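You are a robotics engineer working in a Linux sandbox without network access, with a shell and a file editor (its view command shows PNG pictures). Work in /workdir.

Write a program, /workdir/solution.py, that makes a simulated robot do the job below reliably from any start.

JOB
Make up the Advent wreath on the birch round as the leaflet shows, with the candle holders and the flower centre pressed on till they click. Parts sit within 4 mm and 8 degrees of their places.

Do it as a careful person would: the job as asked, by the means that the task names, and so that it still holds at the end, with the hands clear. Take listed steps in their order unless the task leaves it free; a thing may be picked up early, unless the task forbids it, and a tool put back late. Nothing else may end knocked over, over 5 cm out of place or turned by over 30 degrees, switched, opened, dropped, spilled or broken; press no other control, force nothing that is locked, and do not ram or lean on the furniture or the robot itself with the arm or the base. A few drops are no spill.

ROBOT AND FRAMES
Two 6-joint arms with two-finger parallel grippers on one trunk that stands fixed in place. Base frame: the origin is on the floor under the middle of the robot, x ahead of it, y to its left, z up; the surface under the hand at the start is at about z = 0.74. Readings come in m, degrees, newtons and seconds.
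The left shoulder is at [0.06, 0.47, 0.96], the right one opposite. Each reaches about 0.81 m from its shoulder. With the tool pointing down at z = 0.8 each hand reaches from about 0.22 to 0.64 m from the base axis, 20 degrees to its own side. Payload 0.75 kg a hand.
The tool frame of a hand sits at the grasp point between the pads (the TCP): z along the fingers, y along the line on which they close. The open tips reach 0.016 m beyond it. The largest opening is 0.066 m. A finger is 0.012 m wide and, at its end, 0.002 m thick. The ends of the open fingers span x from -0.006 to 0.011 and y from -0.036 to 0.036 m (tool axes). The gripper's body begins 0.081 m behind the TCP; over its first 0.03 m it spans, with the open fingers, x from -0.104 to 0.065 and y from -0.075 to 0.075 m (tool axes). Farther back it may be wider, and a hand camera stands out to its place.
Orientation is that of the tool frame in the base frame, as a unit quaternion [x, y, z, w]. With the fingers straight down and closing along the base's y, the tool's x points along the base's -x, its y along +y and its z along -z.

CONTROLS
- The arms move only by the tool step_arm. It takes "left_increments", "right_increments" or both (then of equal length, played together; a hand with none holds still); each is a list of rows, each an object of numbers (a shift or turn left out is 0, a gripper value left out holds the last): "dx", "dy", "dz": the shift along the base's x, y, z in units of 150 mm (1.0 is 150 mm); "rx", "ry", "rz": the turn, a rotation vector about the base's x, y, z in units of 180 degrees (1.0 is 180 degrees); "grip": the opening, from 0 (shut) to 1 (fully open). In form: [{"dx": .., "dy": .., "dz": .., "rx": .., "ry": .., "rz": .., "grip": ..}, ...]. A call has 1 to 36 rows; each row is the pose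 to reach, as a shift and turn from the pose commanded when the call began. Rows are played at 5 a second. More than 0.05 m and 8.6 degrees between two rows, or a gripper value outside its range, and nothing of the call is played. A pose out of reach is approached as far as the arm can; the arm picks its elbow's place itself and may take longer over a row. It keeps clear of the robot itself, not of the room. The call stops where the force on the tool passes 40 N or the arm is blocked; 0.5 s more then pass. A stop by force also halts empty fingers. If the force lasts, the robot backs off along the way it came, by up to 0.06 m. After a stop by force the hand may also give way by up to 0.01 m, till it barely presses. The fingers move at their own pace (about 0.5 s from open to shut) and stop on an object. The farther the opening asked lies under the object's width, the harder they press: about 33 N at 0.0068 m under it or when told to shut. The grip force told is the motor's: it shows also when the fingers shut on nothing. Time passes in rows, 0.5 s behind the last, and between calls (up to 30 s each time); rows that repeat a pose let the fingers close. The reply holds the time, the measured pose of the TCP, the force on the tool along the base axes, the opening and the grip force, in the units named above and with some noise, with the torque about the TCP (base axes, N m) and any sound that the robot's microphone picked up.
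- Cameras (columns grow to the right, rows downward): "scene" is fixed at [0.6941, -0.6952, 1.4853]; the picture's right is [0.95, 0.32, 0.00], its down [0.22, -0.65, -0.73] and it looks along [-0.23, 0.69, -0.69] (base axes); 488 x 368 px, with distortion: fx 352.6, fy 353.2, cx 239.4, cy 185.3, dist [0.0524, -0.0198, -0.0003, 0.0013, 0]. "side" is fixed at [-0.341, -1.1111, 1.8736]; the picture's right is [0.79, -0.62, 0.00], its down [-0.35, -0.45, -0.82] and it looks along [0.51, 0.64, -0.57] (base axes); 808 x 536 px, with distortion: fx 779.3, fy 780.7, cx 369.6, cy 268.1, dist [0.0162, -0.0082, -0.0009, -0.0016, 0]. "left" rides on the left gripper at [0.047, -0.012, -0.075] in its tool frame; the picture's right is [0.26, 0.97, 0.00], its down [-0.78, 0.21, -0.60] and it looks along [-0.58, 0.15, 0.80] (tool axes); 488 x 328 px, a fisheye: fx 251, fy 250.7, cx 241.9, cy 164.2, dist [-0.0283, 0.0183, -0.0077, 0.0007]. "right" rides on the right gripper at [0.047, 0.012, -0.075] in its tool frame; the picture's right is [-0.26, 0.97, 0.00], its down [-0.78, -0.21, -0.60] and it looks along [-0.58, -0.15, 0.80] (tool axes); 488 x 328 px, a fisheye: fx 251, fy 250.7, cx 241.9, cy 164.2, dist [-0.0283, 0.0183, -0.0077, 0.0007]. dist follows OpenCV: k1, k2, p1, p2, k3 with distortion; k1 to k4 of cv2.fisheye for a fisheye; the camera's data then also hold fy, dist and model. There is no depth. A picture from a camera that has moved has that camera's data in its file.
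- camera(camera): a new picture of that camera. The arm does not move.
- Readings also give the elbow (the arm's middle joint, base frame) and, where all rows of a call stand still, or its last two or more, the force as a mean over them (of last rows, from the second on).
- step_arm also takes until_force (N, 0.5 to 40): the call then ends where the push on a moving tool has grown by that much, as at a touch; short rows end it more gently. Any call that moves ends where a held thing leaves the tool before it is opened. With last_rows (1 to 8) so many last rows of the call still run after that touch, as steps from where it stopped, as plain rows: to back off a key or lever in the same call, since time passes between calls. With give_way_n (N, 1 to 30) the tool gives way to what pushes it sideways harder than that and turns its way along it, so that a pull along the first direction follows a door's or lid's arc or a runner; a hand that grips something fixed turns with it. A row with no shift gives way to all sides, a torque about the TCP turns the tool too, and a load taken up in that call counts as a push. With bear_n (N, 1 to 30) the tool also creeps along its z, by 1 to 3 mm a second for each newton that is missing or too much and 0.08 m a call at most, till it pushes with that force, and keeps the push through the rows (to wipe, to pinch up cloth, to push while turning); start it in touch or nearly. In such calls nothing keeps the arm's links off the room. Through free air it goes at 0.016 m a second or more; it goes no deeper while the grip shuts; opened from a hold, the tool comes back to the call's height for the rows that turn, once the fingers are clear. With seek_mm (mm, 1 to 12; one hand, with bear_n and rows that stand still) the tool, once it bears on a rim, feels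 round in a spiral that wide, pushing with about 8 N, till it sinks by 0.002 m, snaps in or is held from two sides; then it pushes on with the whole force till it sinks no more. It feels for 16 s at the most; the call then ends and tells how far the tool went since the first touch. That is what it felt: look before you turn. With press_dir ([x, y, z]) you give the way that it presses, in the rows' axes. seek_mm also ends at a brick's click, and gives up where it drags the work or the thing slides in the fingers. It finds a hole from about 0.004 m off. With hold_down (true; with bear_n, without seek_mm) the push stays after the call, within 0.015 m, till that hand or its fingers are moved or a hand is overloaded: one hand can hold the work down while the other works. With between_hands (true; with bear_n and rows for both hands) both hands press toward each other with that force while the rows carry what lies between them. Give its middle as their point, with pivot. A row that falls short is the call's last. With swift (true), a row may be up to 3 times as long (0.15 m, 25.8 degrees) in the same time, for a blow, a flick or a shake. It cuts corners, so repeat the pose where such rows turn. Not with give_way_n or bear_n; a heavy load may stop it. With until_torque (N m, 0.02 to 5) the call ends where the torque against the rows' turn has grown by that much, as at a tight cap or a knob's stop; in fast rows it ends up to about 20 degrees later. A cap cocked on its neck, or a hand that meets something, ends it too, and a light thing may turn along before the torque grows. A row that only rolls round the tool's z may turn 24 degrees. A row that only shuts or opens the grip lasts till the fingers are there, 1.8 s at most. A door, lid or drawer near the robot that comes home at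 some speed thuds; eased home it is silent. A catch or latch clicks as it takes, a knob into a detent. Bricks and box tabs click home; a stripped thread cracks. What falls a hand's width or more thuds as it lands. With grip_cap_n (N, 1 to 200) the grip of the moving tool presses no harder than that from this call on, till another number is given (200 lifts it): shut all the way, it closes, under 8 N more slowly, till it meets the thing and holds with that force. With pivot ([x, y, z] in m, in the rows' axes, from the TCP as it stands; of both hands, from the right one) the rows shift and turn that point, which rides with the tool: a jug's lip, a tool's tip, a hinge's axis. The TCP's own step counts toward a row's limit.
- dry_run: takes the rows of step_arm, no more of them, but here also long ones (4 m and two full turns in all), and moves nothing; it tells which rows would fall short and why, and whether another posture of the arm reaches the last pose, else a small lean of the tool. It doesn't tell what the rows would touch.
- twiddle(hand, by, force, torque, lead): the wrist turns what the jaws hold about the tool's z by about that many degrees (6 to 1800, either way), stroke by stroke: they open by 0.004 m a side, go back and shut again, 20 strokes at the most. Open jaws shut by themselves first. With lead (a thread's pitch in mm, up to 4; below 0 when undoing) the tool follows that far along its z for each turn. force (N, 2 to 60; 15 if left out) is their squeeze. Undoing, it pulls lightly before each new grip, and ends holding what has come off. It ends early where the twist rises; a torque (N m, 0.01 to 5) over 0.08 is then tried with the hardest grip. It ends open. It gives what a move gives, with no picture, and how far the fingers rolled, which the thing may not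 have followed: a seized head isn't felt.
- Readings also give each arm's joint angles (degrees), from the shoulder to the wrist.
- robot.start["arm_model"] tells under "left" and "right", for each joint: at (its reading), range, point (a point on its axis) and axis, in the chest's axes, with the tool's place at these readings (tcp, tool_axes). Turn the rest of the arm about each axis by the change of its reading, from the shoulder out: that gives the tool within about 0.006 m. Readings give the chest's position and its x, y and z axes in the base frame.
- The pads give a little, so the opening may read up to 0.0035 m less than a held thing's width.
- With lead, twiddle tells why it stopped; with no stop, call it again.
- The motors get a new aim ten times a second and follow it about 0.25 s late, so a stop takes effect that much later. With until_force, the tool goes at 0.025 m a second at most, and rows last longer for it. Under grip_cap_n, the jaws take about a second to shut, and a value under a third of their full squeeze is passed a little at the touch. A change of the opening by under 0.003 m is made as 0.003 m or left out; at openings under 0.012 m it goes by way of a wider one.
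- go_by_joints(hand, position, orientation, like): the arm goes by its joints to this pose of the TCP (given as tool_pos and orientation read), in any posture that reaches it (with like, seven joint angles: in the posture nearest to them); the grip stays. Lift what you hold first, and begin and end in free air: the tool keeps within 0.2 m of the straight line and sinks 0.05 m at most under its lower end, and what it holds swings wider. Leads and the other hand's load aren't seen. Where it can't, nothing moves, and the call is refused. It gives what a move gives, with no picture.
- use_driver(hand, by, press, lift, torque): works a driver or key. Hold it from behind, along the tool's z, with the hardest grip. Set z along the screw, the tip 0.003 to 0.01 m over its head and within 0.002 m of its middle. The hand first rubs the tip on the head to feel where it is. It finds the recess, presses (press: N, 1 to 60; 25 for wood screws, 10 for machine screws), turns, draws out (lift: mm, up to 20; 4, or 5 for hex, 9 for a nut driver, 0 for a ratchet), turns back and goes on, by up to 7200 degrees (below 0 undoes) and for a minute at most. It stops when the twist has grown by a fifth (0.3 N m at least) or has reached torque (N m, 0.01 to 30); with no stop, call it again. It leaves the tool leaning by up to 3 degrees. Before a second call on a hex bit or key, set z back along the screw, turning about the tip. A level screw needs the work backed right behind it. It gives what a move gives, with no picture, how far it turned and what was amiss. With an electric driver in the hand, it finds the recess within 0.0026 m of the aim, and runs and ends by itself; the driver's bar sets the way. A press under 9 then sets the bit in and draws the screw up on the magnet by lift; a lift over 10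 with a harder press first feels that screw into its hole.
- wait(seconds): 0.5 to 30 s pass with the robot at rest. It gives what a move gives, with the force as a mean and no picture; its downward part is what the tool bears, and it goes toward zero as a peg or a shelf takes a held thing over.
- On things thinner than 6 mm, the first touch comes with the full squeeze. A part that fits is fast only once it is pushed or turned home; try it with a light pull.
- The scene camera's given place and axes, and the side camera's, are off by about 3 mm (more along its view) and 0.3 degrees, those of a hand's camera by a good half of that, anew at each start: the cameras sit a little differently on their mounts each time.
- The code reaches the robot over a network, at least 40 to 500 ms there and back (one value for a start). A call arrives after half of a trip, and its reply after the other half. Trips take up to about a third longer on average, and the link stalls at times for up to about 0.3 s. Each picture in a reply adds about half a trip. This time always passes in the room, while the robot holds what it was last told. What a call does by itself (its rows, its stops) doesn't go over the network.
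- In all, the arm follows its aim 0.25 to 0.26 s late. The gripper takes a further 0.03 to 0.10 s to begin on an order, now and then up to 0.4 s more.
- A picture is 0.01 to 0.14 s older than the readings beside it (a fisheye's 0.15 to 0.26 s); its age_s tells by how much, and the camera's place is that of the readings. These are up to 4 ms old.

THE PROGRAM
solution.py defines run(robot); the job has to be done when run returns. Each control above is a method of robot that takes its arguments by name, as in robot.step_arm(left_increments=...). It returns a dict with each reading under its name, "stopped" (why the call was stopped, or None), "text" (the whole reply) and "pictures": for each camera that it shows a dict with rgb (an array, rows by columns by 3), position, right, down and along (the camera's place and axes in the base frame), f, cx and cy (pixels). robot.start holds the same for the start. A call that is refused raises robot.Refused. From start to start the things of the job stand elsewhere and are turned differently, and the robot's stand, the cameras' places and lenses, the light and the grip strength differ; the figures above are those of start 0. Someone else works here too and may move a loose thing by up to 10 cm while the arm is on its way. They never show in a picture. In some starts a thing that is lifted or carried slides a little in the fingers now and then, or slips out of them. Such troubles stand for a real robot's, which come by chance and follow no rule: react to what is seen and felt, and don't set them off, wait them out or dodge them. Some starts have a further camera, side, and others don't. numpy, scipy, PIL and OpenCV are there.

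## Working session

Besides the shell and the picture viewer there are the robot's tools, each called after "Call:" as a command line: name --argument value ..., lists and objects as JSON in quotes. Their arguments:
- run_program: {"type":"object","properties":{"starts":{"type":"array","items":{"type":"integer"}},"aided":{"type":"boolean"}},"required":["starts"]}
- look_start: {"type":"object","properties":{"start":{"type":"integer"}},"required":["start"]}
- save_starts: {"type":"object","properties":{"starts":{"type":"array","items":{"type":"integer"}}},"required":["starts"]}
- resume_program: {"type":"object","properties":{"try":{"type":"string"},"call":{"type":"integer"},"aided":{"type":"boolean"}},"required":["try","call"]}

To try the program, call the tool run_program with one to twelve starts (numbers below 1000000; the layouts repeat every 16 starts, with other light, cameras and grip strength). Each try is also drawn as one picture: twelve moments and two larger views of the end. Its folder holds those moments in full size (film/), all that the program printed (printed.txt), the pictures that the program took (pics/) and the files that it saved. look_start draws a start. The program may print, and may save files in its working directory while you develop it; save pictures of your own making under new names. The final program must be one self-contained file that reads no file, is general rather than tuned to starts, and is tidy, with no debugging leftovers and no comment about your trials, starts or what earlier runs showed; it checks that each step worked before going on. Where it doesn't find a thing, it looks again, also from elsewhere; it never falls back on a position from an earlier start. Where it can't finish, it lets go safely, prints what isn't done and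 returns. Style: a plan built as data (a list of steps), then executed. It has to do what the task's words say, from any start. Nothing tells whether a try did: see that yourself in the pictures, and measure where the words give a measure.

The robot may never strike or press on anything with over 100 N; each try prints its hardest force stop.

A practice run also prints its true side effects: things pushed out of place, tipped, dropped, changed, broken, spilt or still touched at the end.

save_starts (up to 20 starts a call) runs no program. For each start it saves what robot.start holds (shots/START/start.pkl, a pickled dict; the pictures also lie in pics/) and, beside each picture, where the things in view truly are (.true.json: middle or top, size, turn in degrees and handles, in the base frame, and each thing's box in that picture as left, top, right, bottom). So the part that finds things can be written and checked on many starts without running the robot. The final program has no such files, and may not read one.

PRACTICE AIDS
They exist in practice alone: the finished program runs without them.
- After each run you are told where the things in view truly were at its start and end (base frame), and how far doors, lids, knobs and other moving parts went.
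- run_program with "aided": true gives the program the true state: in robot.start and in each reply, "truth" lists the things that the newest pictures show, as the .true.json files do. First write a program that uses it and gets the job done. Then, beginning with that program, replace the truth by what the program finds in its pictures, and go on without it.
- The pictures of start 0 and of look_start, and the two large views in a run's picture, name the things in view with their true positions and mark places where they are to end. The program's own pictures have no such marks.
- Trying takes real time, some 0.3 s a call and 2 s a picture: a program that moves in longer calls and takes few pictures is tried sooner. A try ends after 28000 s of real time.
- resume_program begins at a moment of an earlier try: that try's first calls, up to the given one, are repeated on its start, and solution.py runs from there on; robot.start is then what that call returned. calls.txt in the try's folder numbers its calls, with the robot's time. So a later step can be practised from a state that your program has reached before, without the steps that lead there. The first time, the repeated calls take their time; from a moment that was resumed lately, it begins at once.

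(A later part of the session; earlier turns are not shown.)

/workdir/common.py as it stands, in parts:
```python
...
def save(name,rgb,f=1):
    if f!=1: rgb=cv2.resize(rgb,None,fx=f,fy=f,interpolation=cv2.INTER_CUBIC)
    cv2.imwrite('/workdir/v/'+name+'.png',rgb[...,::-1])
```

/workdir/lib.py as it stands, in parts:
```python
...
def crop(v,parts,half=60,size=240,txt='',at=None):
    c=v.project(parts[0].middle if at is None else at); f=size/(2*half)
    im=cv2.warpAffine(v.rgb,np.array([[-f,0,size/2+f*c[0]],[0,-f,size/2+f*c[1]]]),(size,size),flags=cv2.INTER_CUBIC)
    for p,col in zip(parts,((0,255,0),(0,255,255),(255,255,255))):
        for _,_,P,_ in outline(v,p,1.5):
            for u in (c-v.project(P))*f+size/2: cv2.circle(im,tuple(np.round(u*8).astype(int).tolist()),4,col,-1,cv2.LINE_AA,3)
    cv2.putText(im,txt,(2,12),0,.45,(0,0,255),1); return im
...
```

Call:
run_program --starts '[32,33,34,35,36,37,38,39,42,43,44,47]'

```text
start 32: the program ran to its end; ended at 3715 s after 1561 calls; force stops 0; side effects: none; picture: runs/019_start32/film.png
truly, at the start (base frame, m): red candle middle [0.455, -0.11, 0.8], turned -90.0 degrees; pine cone pick middle [0.455, 0.34, 0.779], turned -90.0 degrees; bauble pick middle [0.406, 0.462, 0.775], turned 30.0 degrees; red candle middle [0.525, -0.11, 0.8], turned -90.0 degrees; pine cone pick middle [0.525, 0.34, 0.779], turned -90.0 degrees; bauble pick middle [0.525, 0.41, 0.779], turned -90.0 degrees; red candle middle [0.595, -0.11, 0.8], turned -90.0 degrees; pine cone pick middle [0.577, 0.494, 0.775], turned -30.0 degrees; bauble pick middle [0.595, 0.376, 0.77], turned -179.0 degrees; red candle middle [0.665, -0.11, 0.8], turned -90.0 degrees; pine cone pick middle [0.752, 0.346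, 0.759], turned -117.0 degrees; bauble pick middle [0.697, 0.42, 0.775], turned -176.0 degrees; green leaf whorl middle [0.728, -0.262, 0.753], turned 177.0 degrees; red petal whorl middle [0.475, -0.303, 0.754], turned 159.0 degrees; candle holder middle [0.369, 0.227, 0.758], turned -135.0 degrees; candle holder middle [0.374, 0.316, 0.758], turned 128.0 degrees
truly, at the end (base frame, m): red candle middle [0.479, 0.0, 0.827], turned -141.0 degrees; pine cone pick middle [0.575, 0.174, 0.785], turned 174.0 degrees; bauble pick middle [0.451, 0.045, 0.785], turned -40.0 degrees; red candle middle [0.622, 0.148, 0.827], turned -44.0 degrees; pine cone pick middle [0.65, 0.049, 0.785], turned 163.0 degrees; bauble pick middle [0.522, 0.173, 0.785], turned -79.0 degrees; red candle middle [0.624, 0.002, 0.827], turned -107.0 degrees; pine cone pick middle [0.426, -0.216, 0.768], turned 3.0 degrees; bauble pick middle [0.578, -0.025, 0.785], turned -123.0 degrees; red candle middle [0.476, 0.146, 0.827], turned -82.0 degrees; pine cone pick middle [0.525, -0.026, 0.785], turned -180.0 degrees; bauble pick middle [0.649, 0.102, 0.785], turned 145.0 degrees; green leaf whorl middle [0.55, 0.074, 0.78], turned 175.0 degrees; red petal whorl middle [0.549, 0.071, 0.792], turned -95.0 degrees; candle holder middle [0.622, 0.148, 0.778], turned -140.0 degrees; candle holder middle [0.479, 0.0, 0.778], turned 110.0 degrees
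401|924 TROUBLE lost sight of the pine cone pick
463|1056 TROUBLE no way to set the pine cone pick in as it is held
695|1599 TROUBLE no side view of the place
792|1869 TROUBLE no way to set the pine cone pick in as it is held
850|2054 TROUBLE no side view of the place
886|2162 TROUBLE no side view of the place
921|2266 TROUBLE lost sight of the pine cone pick
950|2347 TROUBLE STEP FAILED pine cones in no grip takes a pine cone pick to its place
1264|3045 TROUBLE the red candle won't go in
cpu 454 s, filled 18

start 33: the program ran to its end; ended at 2943 s after 1201 calls; force stops 0; side effects: none; picture: runs/019_start33/film.png
truly, at the start (base frame, m): red candle middle [0.455, -0.11, 0.8], turned -90.0 degrees; pine cone pick middle [0.381, 0.31, 0.758], turned 40.0 degrees; bauble pick middle [0.439, 0.508, 0.767], turned 66.0 degrees; red candle middle [0.525, -0.11, 0.8], turned -90.0 degrees; pine cone pick middle [0.303, 0.391, 0.76], turned -91.0 degrees; bauble pick middle [0.525, 0.41, 0.779], turned -90.0 degrees; red candle middle [0.595, -0.11, 0.8], turned -90.0 degrees; pine cone pick middle [0.706, 0.33, 0.775], turned 87.0 degrees; bauble pick middle [0.606, 0.365, 0.775], turned 167.0 degrees; red candle middle [0.665, -0.11, 0.8], turned -90.0 degrees; pine cone pick middle [0.577, 0.504, 0.767], turned 154.0 degrees; bauble pick middle [0.659, 0.476, 0.775], turned 39.0 degrees; green leaf whorl middle [0.712, -0.265, 0.754], turned 40.0 degrees; red petal whorl middle [0.475, -0.218, 0.754], turned -90.0 degrees; candle holder middle [0.423, 0.267, 0.762], turned -85.0 degrees; candle holder middle [0.525, 0.27, 0.771], turned -90.0 degrees
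truly, at the end (base frame, m): red candle middle [0.622, 0.147, 0.827], turned -123.0 degrees; pine cone pick middle [0.576, 0.173, 0.785], turned -108.0 degrees; bauble pick middle [0.522, 0.172, 0.785], turned 44.0 degrees; red candle middle [0.476, 0.144, 0.827], turned -100.0 degrees; pine cone pick middle [0.45, 0.097, 0.785], turned -171.0 degrees; bauble pick middle [0.649, 0.101, 0.785], turned -91.0 degrees; red candle middle [0.624, 0.001, 0.827], turned -101.0 degrees; pine cone pick middle [0.65, 0.047, 0.785], turned 31.0 degrees; bauble pick middle [0.451, 0.045, 0.785], turned -118.0 degrees; red candle middle [0.479, -0.001, 0.827], turned -97.0 degrees; pine cone pick middle [0.525, -0.027, 0.785], turned 33.0 degrees; bauble pick middle [0.578, -0.026, 0.785], turned -17.0 degrees; green leaf whorl middle [0.55, 0.073, 0.78], turned 63.0 degrees; red petal whorl middle [0.548, 0.071, 0.792], turned -142.0 degrees; candle holder middle [0.479, -0.001, 0.778], turned 78.0 degrees; candle holder middle [0.622, 0.147, 0.778], turned -109.0 degrees
485|1128 TROUBLE no side view of the place
579|1363 TROUBLE no side view of the place
647|1576 TROUBLE no side view of the place
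678|1646 TROUBLE lost sight of the pine cone pick
788|1968 TROUBLE lost sight of the bauble pick
cpu 381 s, filled 19

start 34: the program ran to its end; ended at 2499 s after 1235 calls; force stops 0; side effects: none; picture: runs/019_start34/film.png
truly, at the start (base frame, m): red candle middle [0.455, -0.16, 0.8], turned -90.0 degrees; pine cone pick middle [0.312, 0.286, 0.758], turned -90.0 degrees; bauble pick middle [0.436, 0.448, 0.775], turned 3.0 degrees; red candle middle [0.525, -0.16, 0.8], turned -90.0 degrees; pine cone pick middle [0.525, 0.29, 0.779], turned -86.0 degrees; bauble pick middle [0.504, 0.326, 0.77], turned 8.0 degrees; red candle middle [0.595, -0.16, 0.8], turned -90.0 degrees; pine cone pick middle [0.619, 0.448, 0.775], turned -56.0 degrees; bauble pick middle [0.595, 0.36, 0.779], turned -90.0 degrees; red candle middle [0.665, -0.16, 0.8], turned -90.0 degrees; pine cone pick middle [0.594, 0.29, 0.779], turned 96.0 degrees; bauble pick middle [0.52, 0.415, 0.775], turned -168.0 degrees; green leaf whorl middle [0.635, -0.324, 0.754], turned -2.0 degrees; red petal whorl middle [0.477, -0.351, 0.754], turned 141.0 degrees; candle holder middle [0.455, 0.22, 0.771], turned -90.0 degrees; candle holder middle [0.366, 0.229, 0.758], turned 54.0 degrees
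truly, at the end (base frame, m): red candle middle [0.629, 0.1, 0.827], turned -137.0 degrees; pine cone pick middle [0.455, 0.063, 0.785], turned -24.0 degrees; bauble pick middle [0.452, 0.01, 0.785], turned -28.0 degrees; red candle middle [0.477, -0.038, 0.827], turned -89.0 degrees; pine cone pick middle [0.521, -0.067, 0.785], turned -106.0 degrees; bauble pick middle [0.574, -0.07, 0.785], turned 78.0 degrees; red candle middle [0.483, 0.107, 0.827], turned -94.0 degrees; pine cone pick middle [0.584, 0.129, 0.785], turned -62.0 degrees; bauble pick middle [0.653, 0.053, 0.785], turned -143.0 degrees; red candle middle [0.622, -0.045, 0.827], turned -92.0 degrees; pine cone pick middle [0.651, 0.0, 0.785], turned 42.0 degrees; bauble pick middle [0.53, 0.132, 0.785], turned -179.0 degrees; green leaf whorl middle [0.552, 0.031, 0.78], turned 59.0 degrees; red petal whorl middle [0.551, 0.033, 0.792], turned 117.0 degrees; candle holder middle [0.483, 0.107, 0.778], turned -94.0 degrees; candle holder middle [0.629, 0.1, 0.778], turned 71.0 degrees
449|947 TROUBLE lost sight of the pine cone pick
498|1062 TROUBLE no way to set the pine cone pick in as it is held
cpu 426 s, filled 19

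start 35: the program ran to its end; ended at 2130 s after 1016 calls; force stops 0; side effects: none; picture: runs/019_start35/film.png
truly, at the start (base frame, m): red candle middle [0.455, -0.11, 0.8], turned -90.0 degrees; pine cone pick middle [0.328, 0.384, 0.76], turned 170.0 degrees; bauble pick middle [0.421, 0.45, 0.775], turned 45.0 degrees; red candle middle [0.525, -0.11, 0.8], turned -90.0 degrees; pine cone pick middle [0.363, 0.273, 0.767], turned 3.0 degrees; bauble pick middle [0.525, 0.41, 0.779], turned -90.0 degrees; red candle middle [0.595, -0.11, 0.8], turned -90.0 degrees; pine cone pick middle [0.576, 0.464, 0.775], turned -66.0 degrees; bauble pick middle [0.639, 0.447, 0.775], turned 100.0 degrees; red candle middle [0.665, -0.11, 0.8], turned -90.0 degrees; pine cone pick middle [0.589, 0.375, 0.769], turned -152.0 degrees; bauble pick middle [0.705, 0.448, 0.775], turned 152.0 degrees; green leaf whorl middle [0.71, -0.267, 0.754], turned 143.0 degrees; red petal whorl middle [0.475, -0.217, 0.754], turned -90.0 degrees; candle holder middle [0.363, 0.206, 0.758], turned -106.0 degrees; candle holder middle [0.46, 0.24, 0.762], turned 12.0 degrees
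truly, at the end (base frame, m): red candle middle [0.617, 0.152, 0.827], turned -89.0 degrees; pine cone pick middle [0.448, 0.093, 0.785], turned -167.0 degrees; bauble pick middle [0.452, 0.04, 0.785], turned 41.0 degrees; red candle middle [0.481, -0.004, 0.827], turned -82.0 degrees; pine cone pick middle [0.529, -0.027, 0.785], turned 60.0 degrees; bauble pick middle [0.515, 0.171, 0.785], turned -89.0 degrees; red candle middle [0.627, 0.006, 0.827], turned -98.0 degrees; pine cone pick middle [0.568, 0.175, 0.785], turned -100.0 degrees; bauble pick middle [0.647, 0.108, 0.785], turned 84.0 degrees; red candle middle [0.471, 0.142, 0.827], turned -64.0 degrees; pine cone pick middle [0.65, 0.055, 0.785], turned 87.0 degrees; bauble pick middle [0.583, -0.023, 0.785], turned 128.0 degrees; green leaf whorl middle [0.549, 0.074, 0.78], turned -175.0 degrees; red petal whorl middle [0.547, 0.072, 0.792], turned -134.0 degrees; candle holder middle [0.616, 0.152, 0.778], turned -101.0 degrees; candle holder middle [0.471, 0.141, 0.778], turned 21.0 degrees
cpu 331 s, filled 19

start 36: the program ran to its end; ended at 3565 s after 1392 calls; force stops 0; side effects: none; picture: runs/019_start36/film.png
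truly, at the start (base frame, m): red candle middle [0.455, -0.11, 0.8], turned -90.0 degrees; pine cone pick middle [0.455, 0.34, 0.779], turned -90.0 degrees; bauble pick middle [0.476, 0.495, 0.775], turned -41.0 degrees; red candle middle [0.525, -0.11, 0.8], turned -90.0 degrees; pine cone pick middle [0.53, 0.307, 0.77], turned 46.0 degrees; bauble pick middle [0.402, 0.322, 0.775], turned -15.0 degrees; red candle middle [0.595, -0.11, 0.8], turned -90.0 degrees; pine cone pick middle [0.717, 0.471, 0.775], turned 75.0 degrees; bauble pick middle [0.578, 0.445, 0.775], turned 180.0 degrees; red candle middle [0.665, -0.11, 0.8], turned -90.0 degrees; pine cone pick middle [0.652, 0.479, 0.775], turned 145.0 degrees; bauble pick middle [0.583, 0.52, 0.767], turned 148.0 degrees; green leaf whorl middle [0.628, -0.314, 0.754], turned -83.0 degrees; red petal whorl middle [0.475, -0.218, 0.754], turned -90.0 degrees; candle holder middle [0.455, 0.27, 0.771], turned -90.0 degrees; candle holder middle [0.378, 0.227, 0.758], turned -74.0 degrees
truly, at the end (base frame, m): red candle middle [0.476, 0.006, 0.827], turned -146.0 degrees; pine cone pick middle [0.453, 0.106, 0.785], turned -94.0 degrees; bauble pick middle [0.652, 0.097, 0.785], turned -118.0 degrees; red candle middle [0.627, 0.145, 0.827], turned -42.0 degrees; pine cone pick middle [0.65, 0.044, 0.785], turned 71.0 degrees; bauble pick middle [0.451, 0.052, 0.785], turned 65.0 degrees; red candle middle [0.621, 0.0, 0.827], turned -103.0 degrees; pine cone pick middle [0.52, -0.023, 0.785], turned 49.0 degrees; bauble pick middle [0.574, -0.026, 0.785], turned 118.0 degrees; red candle middle [0.482, 0.151, 0.827], turned -81.0 degrees; pine cone pick middle [0.582, 0.173, 0.785], turned 122.0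 degrees; bauble pick middle [0.529, 0.175, 0.785], turned -28.0 degrees; green leaf whorl middle [0.551, 0.074, 0.78], turned -8.0 degrees; red petal whorl middle [0.549, 0.073, 0.792], turned -142.0 degrees; candle holder middle [0.476, 0.005, 0.778], turned -125.0 degrees; candle holder middle [0.627, 0.145, 0.778], turned -74.0 degrees
650|1450 TROUBLE the round is not where it was
690|1569 TROUBLE the round is not where it was
766|1780 TROUBLE the round is not where it was
805|1896 TROUBLE the round is not where it was
844|2007 TROUBLE the round is not where it was
884|2124 TROUBLE the round is not where it was
925|2248 TROUBLE the round is not where it was
1055|2586 TROUBLE the round is not where it was
1073|2664 TROUBLE round not located
cpu 791 s, filled 19

start 37: the program ran to its end; ended at 3117 s after 1449 calls; force stops 0; side effects: none; picture: runs/019_start37/film.png
truly, at the start (base frame, m): red candle middle [0.455, -0.11, 0.8], turned -90.0 degrees; pine cone pick middle [0.455, 0.34, 0.779], turned -90.0 degrees; bauble pick middle [0.415, 0.411, 0.775], turned -152.0 degrees; red candle middle [0.525, -0.11, 0.8], turned -90.0 degrees; pine cone pick middle [0.528, 0.307, 0.77], turned 74.0 degrees; bauble pick middle [0.39, 0.201, 0.767], turned -11.0 degrees; red candle middle [0.595, -0.11, 0.8], turned -90.0 degrees; pine cone pick middle [0.724, 0.339, 0.767], turned 55.0 degrees; bauble pick middle [0.719, 0.56, 0.753], turned -23.0 degrees; red candle middle [0.665, -0.11, 0.8], turned -90.0 degrees; pine cone pick middle [0.575, 0.469, 0.767], turned -43.0 degrees; bauble pick middle [0.651, 0.447, 0.775], turned 168.0 degrees; green leaf whorl middle [0.664, -0.287, 0.754], turned -74.0 degrees; red petal whorl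 middle [0.475, -0.218, 0.754], turned -90.0 degrees; candle holder middle [0.455, 0.27, 0.771], turned -90.0 degrees; candle holder middle [0.356, 0.261, 0.758], turned -53.0 degrees
truly, at the end (base frame, m): red candle middle [0.619, 0.152, 0.827], turned -85.0 degrees; pine cone pick middle [0.571, 0.175, 0.785], turned -121.0 degrees; bauble pick middle [0.648, 0.108, 0.785], turned 137.0 degrees; red candle middle [0.474, 0.142, 0.827], turned -113.0 degrees; pine cone pick middle [0.531, -0.027, 0.785], turned 101.0 degrees; bauble pick middle [0.518, 0.172, 0.785], turned 77.0 degrees; red candle middle [0.628, 0.007, 0.827], turned -96.0 degrees; pine cone pick middle [0.652, 0.055, 0.785], turned 37.0 degrees; bauble pick middle [0.453, 0.041, 0.785], turned 179.0 degrees; red candle middle [0.483, -0.003, 0.827], turned -145.0 degrees; pine cone pick middle [0.45, 0.094, 0.785], turned -20.0 degrees; bauble pick middle [0.585, -0.023, 0.785], turned 126.0 degrees; green leaf whorl middle [0.551, 0.074, 0.78], turned -54.0 degrees; red petal whorl middle [0.549, 0.072, 0.792], turned -132.0 degrees; candle holder middle [0.474, 0.142, 0.778], turned -106.0 degrees; candle holder middle [0.619, 0.152, 0.778], turned -47.0 degrees
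329|641 TROUBLE stopped in row 11 (left hand): the held thing left the tool; the commanded pose is now the measured one
622|1270 TROUBLE no way to set the pine cone pick in as it is held
740|1583 TROUBLE the round is not where it was
830|1781 TROUBLE the round is not where it was
948|2074 TROUBLE the round is not where it was
965|2117 TROUBLE round not located
984|2168 TROUBLE the round is not where it was
1004|2224 TROUBLE round not located
1203|2583 TROUBLE the red candle doesn't sit
1215|2612 TROUBLE round not located
1278|2697 TROUBLE the round is not where it was
1295|2762 TROUBLE round not located
1345|2868 TROUBLE lost sight of the red candle
1355|2886 TROUBLE round not located
cpu 489 s, filled 19

start 38: the program ran to its end; ended at 2213 s after 1102 calls; force stops 0; side effects: none; picture: runs/019_start38/film.png
truly, at the start (base frame, m): red candle middle [0.455, -0.16, 0.8], turned -90.0 degrees; pine cone pick middle [0.359, 0.183, 0.767], turned 89.0 degrees; bauble pick middle [0.406, 0.422, 0.775], turned -133.0 degrees; red candle middle [0.525, -0.16, 0.8], turned -90.0 degrees; pine cone pick middle [0.525, 0.29, 0.779], turned -90.0 degrees; bauble pick middle [0.525, 0.36, 0.779], turned -90.0 degrees; red candle middle [0.595, -0.16, 0.8], turned -90.0 degrees; pine cone pick middle [0.595, 0.29, 0.779], turned -90.0 degrees; bauble pick middle [0.594, 0.44, 0.775], turned -114.0 degrees; red candle middle [0.665, -0.16, 0.8], turned -90.0 degrees; pine cone pick middle [0.697, 0.275, 0.775], turned 173.0 degrees; bauble pick middle [0.699, 0.377, 0.775], turned -13.0 degrees; green leaf whorl middle [0.724, -0.266, 0.753], turned -85.0 degrees; red petal whorl middle [0.487, -0.336, 0.754], turned 162.0 degrees; candle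 holder middle [0.423, 0.286, 0.762], turned 47.0 degrees; candle holder middle [0.525, 0.22, 0.771], turned -90.0 degrees
truly, at the end (base frame, m): red candle middle [0.624, 0.104, 0.827], turned -100.0 degrees; pine cone pick middle [0.453, 0.054, 0.785], turned 88.0 degrees; bauble pick middle [0.454, 0.001, 0.785], turned 95.0 degrees; red candle middle [0.481, -0.046, 0.827], turned -91.0 degrees; pine cone pick middle [0.577, 0.13, 0.785], turned -116.0 degrees; bauble pick middle [0.524, 0.128, 0.785], turned -83.0 degrees; red candle middle [0.479, 0.101, 0.827], turned -110.0 degrees; pine cone pick middle [0.528, -0.07, 0.785], turned -123.0 degrees; bauble pick middle [0.652, 0.059, 0.785], turned -178.0 degrees; red candle middle [0.628, -0.042, 0.827], turned -89.0 degrees; pine cone pick middle [0.653, 0.006, 0.785], turned 164.0 degrees; bauble pick middle [0.582, -0.069, 0.785], turned -41.0 degrees; green leaf whorl middle [0.553, 0.03, 0.78], turned -60.0 degrees; red petal whorl middle [0.553, 0.027, 0.792], turned -86.0 degrees; candle holder middle [0.479, 0.101, 0.778], turned 170.0 degrees; candle holder middle [0.624, 0.104, 0.778], turned -93.0 degrees
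131|270 TROUBLE the red petal whorl is not where it was
143|303 TROUBLE lost sight of the red petal whorl
190|398 TROUBLE the red petal whorl doesn't sit
753|1608 TROUBLE the round is not where it was
771|1649 TROUBLE round not located
cpu 383 s, filled 19

start 39: the program ran to its end; ended at 2766 s after 1479 calls; force stops 0; side effects: none; picture: runs/019_start39/film.png
truly, at the start (base frame, m): red candle middle [0.455, -0.11, 0.8], turned -90.0 degrees; pine cone pick middle [0.385, 0.279, 0.767], turned 174.0 degrees; bauble pick middle [0.403, 0.443, 0.775], turned 154.0 degrees; red candle middle [0.525, -0.11, 0.8], turned -90.0 degrees; pine cone pick middle [0.472, 0.307, 0.77], turned 1.0 degrees; bauble pick middle [0.525, 0.41, 0.779], turned -90.0 degrees; red candle middle [0.595, -0.11, 0.8], turned -90.0 degrees; pine cone pick middle [0.602, 0.505, 0.767], turned 20.0 degrees; bauble pick middle [0.533, 0.468, 0.775], turned -94.0 degrees; red candle middle [0.665, -0.11, 0.8], turned -90.0 degrees; pine cone pick middle [0.657, 0.376, 0.769], turned 0.0 degrees; bauble pick middle [0.717, 0.474, 0.775], turned 25.0 degrees; green leaf whorl middle [0.684, -0.263, 0.754], turned 179.0 degrees; red petal whorl middle [0.473, -0.324, 0.754], turned 76.0 degrees; candle holder middle [0.366, 0.347, 0.758], turned -24.0 degrees; candle holder middle [0.525, 0.27, 0.771], turned -90.0 degrees
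truly, at the end (base frame, m): red candle middle [0.625, 0.145, 0.827], turned -92.0 degrees; pine cone pick middle [0.649, 0.044, 0.785], turned -137.0 degrees; bauble pick middle [0.45, 0.049, 0.785], turned 139.0 degrees; red candle middle [0.476, 0.003, 0.827], turned -63.0 degrees; pine cone pick middle [0.579, 0.172, 0.785], turned 30.0 degrees; bauble pick middle [0.65, 0.097, 0.785], turned -151.0 degrees; red candle middle [0.621, -0.001, 0.826], turned -99.0 degrees; pine cone pick middle [0.52, -0.025, 0.785], turned -74.0 degrees; bauble pick middle [0.525, 0.173, 0.785], turned -98.0 degrees; red candle middle [0.479, 0.148, 0.827], turned -22.0 degrees; pine cone pick middle [0.451, 0.103, 0.785], turned -39.0 degrees; bauble pick middle [0.574, -0.027, 0.785], turned 2.0 degrees; green leaf whorl middle [0.55, 0.073, 0.78], turned -122.0 degrees; red petal whorl middle [0.552, 0.074, 0.792], turned 14.0 degrees; candle holder middle [0.625, 0.144, 0.778], turned -16.0 degrees; candle holder middle [0.475, 0.002, 0.778], turned -120.0 degrees
384|764 TROUBLE the fingers missed the candle holder
402|796 TROUBLE the fingers missed the candle holder
421|829 TROUBLE the fingers missed the candle holder
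440|871 TROUBLE the fingers missed the candle holder
464|924 TROUBLE the fingers missed the candle holder
1148|2287 TROUBLE the red candle doesn't sit
1160|2314 TROUBLE round not located
cpu 477 s, filled 19

start 42: the program ran to its end; ended at 3199 s after 1316 calls; force stops 0; side effects: none; picture: runs/019_start42/film.png
truly, at the start (base frame, m): red candle middle [0.455, -0.11, 0.8], turned -90.0 degrees; pine cone pick middle [0.455, 0.34, 0.779], turned -90.0 degrees; bauble pick middle [0.41, 0.462, 0.775], turned 24.0 degrees; red candle middle [0.525, -0.11, 0.8], turned -90.0 degrees; pine cone pick middle [0.38, 0.314, 0.759], turned -67.0 degrees; bauble pick middle [0.516, 0.437, 0.775], turned 70.0 degrees; red candle middle [0.595, -0.11, 0.8], turned -90.0 degrees; pine cone pick middle [0.595, 0.34, 0.779], turned -90.0 degrees; bauble pick middle [0.595, 0.41, 0.779], turned -90.0 degrees; red candle middle [0.665, -0.11, 0.8], turned -90.0 degrees; pine cone pick middle [0.653, 0.599, 0.76], turned 116.0 degrees; bauble pick middle [0.692, 0.378, 0.775], turned 121.0 degrees; green leaf whorl middle [0.669, -0.315, 0.754], turned 11.0 degrees; red petal whorl middle [0.475, -0.218, 0.754], turned -90.0 degrees; candle holder middle [0.36, 0.226, 0.758], turned 105.0 degrees; candle holder middle [0.525, 0.27, 0.771], turned -90.0 degrees
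truly, at the end (base frame, m): red candle middle [0.622, 0.151, 0.827], turned -84.0 degrees; pine cone pick middle [0.574, 0.175, 0.785], turned -118.0 degrees; bauble pick middle [0.651, 0.105, 0.785], turned -61.0 degrees; red candle middle [0.484, -0.002, 0.827], turned -86.0 degrees; pine cone pick middle [0.531, -0.027, 0.785], turned 135.0 degrees; bauble pick middle [0.521, 0.172, 0.785], turned -31.0 degrees; red candle middle [0.629, 0.005, 0.827], turned -81.0 degrees; pine cone pick middle [0.653, 0.052, 0.785], turned -154.0 degrees; bauble pick middle [0.584, -0.024, 0.785], turned -127.0 degrees; red candle middle [0.476, 0.143, 0.827], turned -69.0 degrees; pine cone pick middle [0.653, 0.599, 0.76], turned 116.0 degrees; bauble pick middle [0.454, 0.042, 0.785], turned -141.0 degrees; green leaf whorl middle [0.552, 0.074, 0.78], turned 65.0 degrees; red petal whorl middle [0.551, 0.073, 0.792], turned -139.0 degrees; candle holder middle [0.622, 0.15, 0.778], turned 129.0 degrees; candle holder middle [0.476, 0.143, 0.778], turned -112.0 degrees
126|279 TROUBLE the green leaf whorl doesn't sit
221|456 TROUBLE the red petal whorl doesn't sit
650|1351 TROUBLE the pine cone pick can't be gripped
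659|1388 TROUBLE the pine cone pick can't be gripped
673|1438 TROUBLE the pine cone pick can't be gripped
687|1488 TROUBLE the pine cone pick can't be gripped
701|1537 TROUBLE the pine cone pick can't be gripped
715|1586 TROUBLE the pine cone pick can't be gripped
729|1636 TROUBLE the pine cone pick can't be gripped
743|1686 TROUBLE the pine cone pick can't be gripped
757|1734 TROUBLE the pine cone pick can't be gripped
771|1783 TROUBLE the pine cone pick can't be gripped
785|1831 TROUBLE the pine cone pick can't be gripped
799|1880 TROUBLE the pine cone pick can't be gripped
813|1929 TROUBLE the pine cone pick can't be gripped
827|1977 TROUBLE the pine cone pick can't be gripped
841|2024 TROUBLE the pine cone pick can't be gripped
844|2042 TROUBLE STEP FAILED pine cones in the pine cone pick can't be gripped
851|2085 TROUBLE lost sight of the bauble pick
925|2286 TROUBLE the round is not where it was
cpu 572 s, filled 18

start 43: the program ran to its end; ended at 2640 s after 1188 calls; force stops 0; side effects: none; picture: runs/019_start43/film.png
truly, at the start (base frame, m): red candle middle [0.455, -0.11, 0.8], turned -90.0 degrees; pine cone pick middle [0.506, 0.373, 0.775], turned -51.0 degrees; bauble pick middle [0.391, 0.463, 0.767], turned -43.0 degrees; red candle middle [0.525, -0.11, 0.8], turned -90.0 degrees; pine cone pick middle [0.294, 0.352, 0.759], turned 24.0 degrees; bauble pick middle [0.389, 0.264, 0.767], turned 119.0 degrees; red candle middle [0.595, -0.11, 0.8], turned -90.0 degrees; pine cone pick middle [0.558, 0.504, 0.767], turned 94.0 degrees; bauble pick middle [0.622, 0.377, 0.775], turned -176.0 degrees; red candle middle [0.665, -0.11, 0.8], turned -90.0 degrees; pine cone pick middle [0.618, 0.504, 0.767], turned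 109.0 degrees; bauble pick middle [0.723, 0.49, 0.767], turned -49.0 degrees; green leaf whorl middle [0.706, -0.294, 0.754], turned 48.0 degrees; red petal whorl middle [0.475, -0.218, 0.754], turned -90.0 degrees; candle holder middle [0.358, 0.198, 0.758], turned -74.0 degrees; candle holder middle [0.525, 0.27, 0.771], turned -90.0 degrees
truly, at the end (base frame, m): red candle middle [0.626, 0.147, 0.827], turned -62.0 degrees; pine cone pick middle [0.65, 0.047, 0.785], turned -30.0 degrees; bauble pick middle [0.452, 0.05, 0.785], turned -68.0 degrees; red candle middle [0.477, 0.004, 0.827], turned -67.0 degrees; pine cone pick middle [0.58, 0.174, 0.785], turned 31.0 degrees; bauble pick middle [0.526, 0.175, 0.785], turned 132.0 degrees; red candle middle [0.623, 0.001, 0.827], turned -118.0 degrees; pine cone pick middle [0.523, -0.024, 0.785], turned 12.0 degrees; bauble pick middle [0.651, 0.1, 0.785], turned 175.0 degrees; red candle middle [0.48, 0.149, 0.826], turned -80.0 degrees; pine cone pick middle [0.453, 0.103, 0.785], turned 122.0 degrees; bauble pick middle [0.576, -0.025, 0.785], turned -84.0 degrees; green leaf whorl middle [0.551, 0.075, 0.78], turned 65.0 degrees; red petal whorl middle [0.55, 0.073, 0.792], turned -141.0 degrees; candle holder middle [0.626, 0.147, 0.778], turned -60.0 degrees; candle holder middle [0.477, 0.003, 0.778], turned -121.0 degrees
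530|1239 TROUBLE no side view of the place
cpu 360 s, filled 19

start 44: the program ran to its end; ended at 2946 s after 1427 calls; force stops 0; side effects: none; picture: runs/019_start44/film.png
truly, at the start (base frame, m): red candle middle [0.455, -0.16, 0.8], turned -90.0 degrees; pine cone pick middle [0.517, 0.408, 0.775], turned -77.0 degrees; bauble pick middle [0.389, 0.365, 0.767], turned 79.0 degrees; red candle middle [0.525, -0.16, 0.8], turned -90.0 degrees; pine cone pick middle [0.356, 0.244, 0.767], turned 158.0 degrees; bauble pick middle [0.522, 0.319, 0.775], turned -86.0 degrees; red candle middle [0.595, -0.16, 0.8], turned -90.0 degrees; pine cone pick middle [0.702, 0.298, 0.775], turned -6.0 degrees; bauble pick middle [0.592, 0.444, 0.775], turned -61.0 degrees; red candle middle [0.665, -0.16, 0.8], turned -90.0 degrees; pine cone pick middle [0.666, 0.453, 0.767], turned -82.0 degrees; bauble pick middle [0.649, 0.324, 0.77], turned 179.0 degrees; green leaf whorl middle [0.702, -0.337, 0.754], turned 125.0 degrees; red petal whorl middle [0.475, -0.268, 0.754], turned -90.0 degrees; candle holder middle [0.462, 0.252, 0.762], turned -35.0 degrees; candle holder middle [0.525, 0.22, 0.771], turned -90.0 degrees
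truly, at the end (base frame, m): red candle middle [0.627, 0.104, 0.827], turned -101.0 degrees; pine cone pick middle [0.523, -0.067, 0.785], turned -142.0 degrees; bauble pick middle [0.528, 0.132, 0.785], turned 71.0 degrees; red candle middle [0.481, 0.106, 0.827], turned -100.0 degrees; pine cone pick middle [0.581, 0.131, 0.785], turned 173.0 degrees; bauble pick middle [0.653, 0.057, 0.785], turned -83.0 degrees; red candle middle [0.478, -0.039, 0.827], turned -125.0 degrees; pine cone pick middle [0.651, 0.004, 0.785], turned -39.0 degrees; bauble pick middle [0.577, -0.068, 0.785], turned -118.0 degrees; red candle middle [0.624, -0.042, 0.827], turned -81.0 degrees; pine cone pick middle [0.454, 0.061, 0.785], turned -83.0 degrees; bauble pick middle [0.452, 0.008, 0.785], turned 51.0 degrees; green leaf whorl middle [0.552, 0.032, 0.78], turned 179.0 degrees; red petal whorl middle [0.55, 0.031, 0.792], turned -139.0 degrees; candle holder middle [0.481, 0.107, 0.778], turned 177.0 degrees; candle holder middle [0.478, -0.039, 0.778], turned -122.0 degrees
1102|2300 TROUBLE the red candle doesn't sit
1114|2330 TROUBLE round not located
1284|2578 TROUBLE the red candle won't go in
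1302|2654 TROUBLE round not located
cpu 446 s, filled 19

start 47: the program ran to its end; ended at 2992 s after 1240 calls; force stops 0; side effects: none; picture: runs/019_start47/film.png
truly, at the start (base frame, m): red candle middle [0.455, -0.11, 0.8], turned -90.0 degrees; pine cone pick middle [0.449, 0.306, 0.77], turned -110.0 degrees; bauble pick middle [0.463, 0.507, 0.767], turned -102.0 degrees; red candle middle [0.525, -0.11, 0.8], turned -90.0 degrees; pine cone pick middle [0.379, 0.313, 0.767], turned -45.0 degrees; bauble pick middle [0.525, 0.41, 0.779], turned -90.0 degrees; red candle middle [0.595, -0.11, 0.8], turned -90.0 degrees; pine cone pick middle [0.557, 0.506, 0.767], turned -172.0 degrees; bauble pick middle [0.609, 0.384, 0.775], turned 120.0 degrees; red candle middle [0.665, -0.11, 0.8], turned -90.0 degrees; pine cone pick middle [0.68, 0.462, 0.775], turned -165.0 degrees; bauble pick middle [0.619, 0.472, 0.775], turned -115.0 degrees; green leaf whorl middle [0.654, -0.323, 0.754], turned -95.0 degrees; red petal whorl middle [0.491, -0.268, 0.754], turned 98.0 degrees; candle holder middle [0.41, 0.246, 0.766], turned 90.0 degrees; candle holder middle [0.518, 0.309, 0.762], turned 169.0 degrees
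truly, at the end (base frame, m): red candle middle [0.625, 0.147, 0.827], turned -90.0 degrees; pine cone pick middle [0.651, 0.047, 0.785], turned -83.0 degrees; bauble pick middle [0.452, 0.049, 0.785], turned -140.0 degrees; red candle middle [0.48, 0.148, 0.827], turned -58.0 degrees; pine cone pick middle [0.579, 0.173, 0.785], turned -32.0 degrees; bauble pick middle [0.526, 0.174, 0.785], turned -90.0 degrees; red candle middle [0.625, 0.001, 0.827], turned -74.0 degrees; pine cone pick middle [0.453, 0.102, 0.785], turned 148.0 degrees; bauble pick middle [0.578, -0.025, 0.785], turned 70.0 degrees; red candle middle [0.478, 0.002, 0.827], turned -104.0 degrees; pine cone pick middle [0.524, -0.025, 0.785], turned 172.0 degrees; bauble pick middle [0.652, 0.101, 0.785], turned 178.0 degrees; green leaf whorl middle [0.552, 0.074, 0.78], turned -120.0 degrees; red petal whorl middle [0.553, 0.077, 0.792], turned 61.0 degrees; candle holder middle [0.624, 0.001, 0.778], turned 5.0 degrees; candle holder middle [0.625, 0.147, 0.778], turned -141.0 degrees
164|373 TROUBLE the red petal whorl doesn't sit
263|580 TROUBLE the fingers missed the candle holder
283|631 TROUBLE the fingers missed the candle holder
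455|1028 TROUBLE lost sight of the candle holder
480|1086 TROUBLE the fingers missed the candle holder
509|1173 TROUBLE lost sight of the candle holder
698|1682 TROUBLE no side view of the place
734|1787 TROUBLE no side view of the place
cpu 415 s, filled 19
```

```bash
cd /workdir; cp -r src src_019; python dl2.py 019_start32 380-960
```

```text
 SNAP@390
395 placed [0. 0. 1.1 1.4 1.3 0.5] [0.95, 0.9] True <[402.4 137.2 760.1] tilt 2 az -48>
401 TROUBLE lost sight of the pine cone pick
412 search 3 [0]
416 MOVE pine cone pick 10 left 35.00 2.61 blocked@437 blocked@449 blocked@462
463 TROUBLE no way to set the pine cone pick in as it is held
471 laid <[302.7 208.8 742.8] tilt 60 az -94>
482 MOVE pine cone pick 1 left 60.00 6.69
515 placed [0.1 -0.1 -0.5 -0.1 0.6 0.2] [0.74, 0.74] False <[498.3 171.8 757.5] tilt 1 az 8>
522 MOVE pine cone pick 10 left 40.00 4.09 blocked@542
567 placed [0.2 -0.1 -0.6 1.1 0.5 0.] [0.61, 0.7] False <[583.6 54.6 757.5] tilt 1 az -64>
573 TURN <[734.6 371.5 762.3] tilt 100 az -53> left 131.52 9.67
589 laid <[362.7 269.7 758.4] tilt 92 az -123>
595 MOVE pine cone pick 7 left 55.00 5.63 blocked@626 blocked@632
655 placed [1. -0.1 -0.3 -0.2 -2.2 0.] [0.47, 0.68] False <[467.1 -31.2 757.8] tilt 2 az 175>
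661 TURN <[631.8 459.9 781.5] tilt 117 az 7> left 130.00 2.48
677 laid <[315.6 169.5 752.5] tilt 76 az -120>
683 MOVE pine cone pick 4 left 55.00 4.76
695 TROUBLE no side view of the place
702 laid <[344.4 190.1 749.8] tilt 76 az 90>
716 TURN <[341.4 209.1 772.6] tilt 121 az 86> left -110.00 1.29
730 laid <[345.4 230.1 748.6] tilt 75 az -119>
737 TURN <[337.7 215.8 773.1] tilt 122 az -116> left 110.00 1.25
750 laid <[347. 228.9 750.2] tilt 75 az -121>
756 TURN <[334.9 213.7 774.8] tilt 128 az -116> left -100.00 1.66
771 laid <[298.7 109.2 748.8] tilt 74 az 88>
777 MOVE pine cone pick 4 left 55.00 5.12
792 TROUBLE no way to set the pine cone pick in as it is held
801 laid <[372.4 350.9 750.2] tilt 74 az -116>
814 TURN <[362.1 334.5 773.1] tilt 123 az -117> left 80.00 1.63
828 laid <[384.7 278.7 748.6] tilt 75 az -151>
837 MOVE pine cone pick 4 left 60.00 5.23
850 TROUBLE no side view of the place
858 laid <[359.6 230.1 751.] tilt 76 az 91>
875 MOVE pine cone pick 4 left 45.00 4.23
886 TROUBLE no side view of the place
893 laid <[316.2 127.9 750.6] tilt 75 az -120>
902 TURN <[320.2 120. 762.2] tilt 101 az -136> right -80.00 1.26
915 laid <[468. -217.6 765.7] tilt 74 az 180>
921 TROUBLE lost sight of the pine cone pick
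934 search 3 [0]
938 TURN <[450.9 -216.9 780.4] tilt 121 az -180> right 100.00 1.54
948 laid <[465.3 -234. 766.9] tilt 75 az 150>
950 TROUBLE STEP FAILED pine cones in no grip takes a pine cone pick to its place
```

View /workdir/runs/019_start35/film.png

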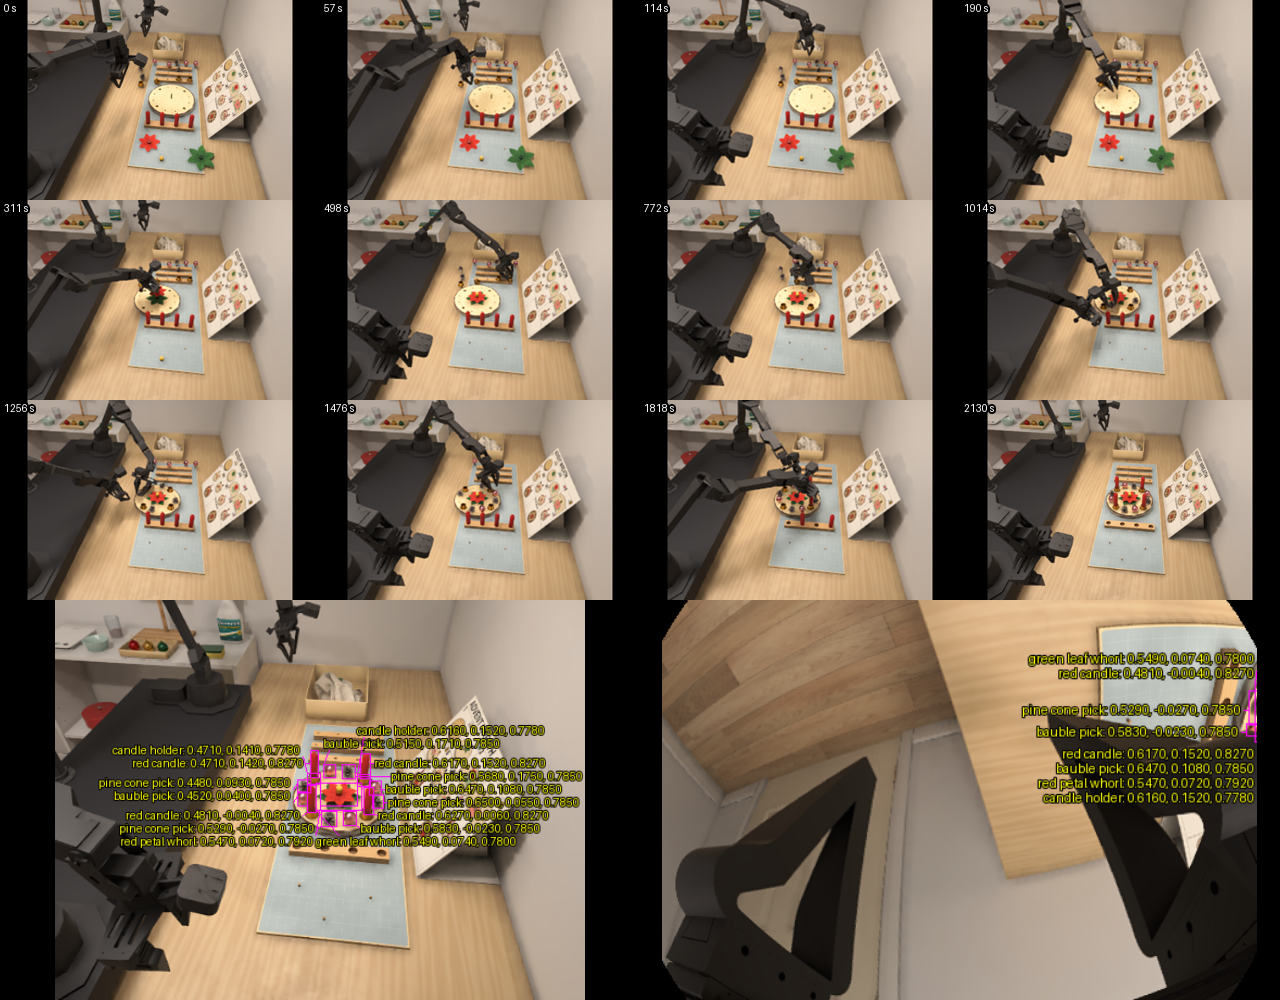

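```bash
cd /workdir; python -c "
from PIL import Image
a=Image.open('runs/016_start13/film.png'); print(a.size); b=Image.open('runs/019_start35/film.png')
o=Image.new('RGB',(1400,640)); o.paste(a.crop((250,750,425,910)).resize((700,640),Image.LANCZOS),(0,0)); o.paste(b.crop((250,720,425,880)).resize((700,640),Image.LANCZOS),(700,0)); o.save('v/a.png')"; ls runs/019_start35/film
```

```text
(1280, 1000)
00_0s.png
01_57s.png
02_114s.png
03_190s.png
04_311s.png
05_498s.png
06_772s.png
07_1014s.png
08_1256s.png
09_1476s.png
10_1818s.png
11_2130s.png
```

View /workdir/v/a.png

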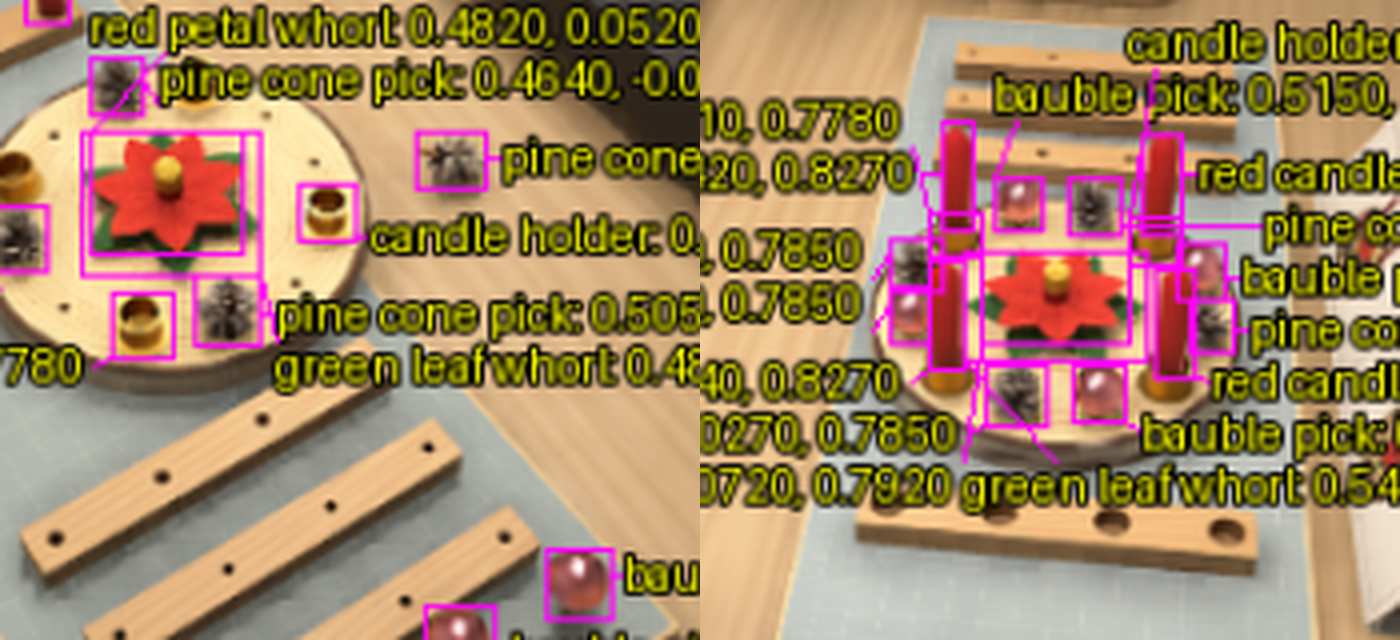

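```bash
cd /workdir; python dl2.py 019_start36 600-1100 "MOVE,TURN,TROUBLE,placed,blocked,holes,laid" | cut -c1-150 | head -90
```

```text
601 holes [[11], []] 0.04 [486.1 75. 1.6]
612 holes [[11], []] 0.07 [486.2 75.2 1.7]
620 holes [[11], []] 0.04 [485.9 75.1 1.7]
620 placed [0.7 0.3 -1.4 0.8 0.4 -0.2] [0.94, 0.78] False <[515.8 -22.7 756.6] tilt 1 az -64>
635 MOVE bauble pick 11 left 25.00 1.78
650 holes [[], []] 0.04 [485.9 75.1 1.7]
650 TROUBLE the round is not where it was
659 laid <[319.5 168.5 739.9] tilt 65 az -119>
668 holes [[2, 11]] 0.19 [486.4 74.9 1.9]
672 MOVE bauble pick 11 left 25.00 1.84
690 holes [[], []] 0.19 [486.4 74.9 1.9]
690 TROUBLE the round is not where it was
699 laid <[391.6 238.2 742.3] tilt 65 az -151>
708 holes [[2, 11]] 0.16 [486.4 74.8 1.8]
714 MOVE bauble pick 2 left 65.00 7.34
729 holes [[], [2]] 0.00 [486.6 74.8 1.7]
737 holes [[], []] 0.00 [486.6 74.8 1.7]
741 holes [[], []] 0.00 [486.6 74.8 1.7]
746 holes [[], []] 0.00 [486.6 74.8 1.7]
746 placed [-1.1 0.5 -1. -0.2 -1.3 0.9] [0.9, 0.87] False <[456.7 173.8 757.] tilt 1 az 172>
751 MOVE bauble pick 11 left 35.00 4.30
766 holes [[], []] 0.00 [486.6 74.8 1.7]
766 TROUBLE the round is not where it was
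775 laid <[286.3 110.9 740.2] tilt 65 az 61>
784 holes [[11]] 0.00 [486. 75.2 1.8]
790 MOVE bauble pick 11 left 45.00 4.10
805 holes [[], []] 0.00 [486. 75.2 1.8]
805 TROUBLE the round is not where it was
815 laid <[362.4 187.6 741.3] tilt 67 az 91>
825 holes [[11]] 0.00 [486.1 75.7 1.9]
829 MOVE bauble pick 11 left 30.00 3.49
844 holes [[], []] 0.00 [486.1 75.7 1.9]
844 TROUBLE the round is not where it was
853 laid <[392.7 299.6 742.1] tilt 69 az -149>
862 holes [[11]] 0.00 [486.2 75.4 1.8]
869 MOVE bauble pick 11 left 45.00 4.04
884 holes [[], []] 0.00 [486.2 75.4 1.8]
884 TROUBLE the round is not where it was
893 laid <[360.9 247.9 743.] tilt 65 az 90>
903 holes [[11]] 0.00 [486.3 75.3 1.8]
910 MOVE bauble pick 11 left 30.00 3.38
925 holes [[], []] 0.00 [486.3 75.3 1.8]
925 TROUBLE the round is not where it was
933 laid <[287.4 190.2 743.3] tilt 69 az 62>
942 holes [[11]] 0.00 [486.4 75.3 1.8]
946 MOVE bauble pick 11 left 30.00 4.45
961 holes [[11], []] 0.00 [486.6 75.5 1.8]
967 holes [[], []] 0.00 [486.6 75.5 1.8]
974 holes [[], []] 0.00 [486.6 75.5 1.8]
974 placed [0.2 -0.5 -0.9 0.8 0.3 0.4] [0.93, 0.81] False <[585.2 105.3 757.1] tilt 1 az -70>
989 MOVE bauble pick 5 left 40.00 4.59
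1005 holes [[5], [5]] 0.01 [486.5 75.8 1.7]
1014 holes [[], []] 0.01 [486.5 75.8 1.7]
1021 holes [[], []] 0.01 [486.5 75.8 1.7]
1021 placed [0.3 -0.3 -0.6 -0.4 2.3 -0.1] [0.9, 0.87] False <[386.6 45.7 757.4] tilt 2 az 9>
1028 MOVE red candle 0 left 40.00 1.77
1042 holes [[0], [0]] 0.00 [486.6 75.7 1.7]
1050 holes [[0], [0]] 0.18 [486.9 76.3 1.6] blocked@1050
1055 holes [[0], [0]] 1.74 [486.9 76.3 1.6]
1055 TROUBLE the round is not where it was
1064 laid <[339.9 242. 748.1] tilt 81 az -118>
1073 holes [[]] 1.74 [486.9 76.3 1.6]
1073 TROUBLE round not located
1078 MOVE red candle 0 left 50.00 3.80
1094 holes [[0]] 0.00 [486.3 75.9 1.8]
```

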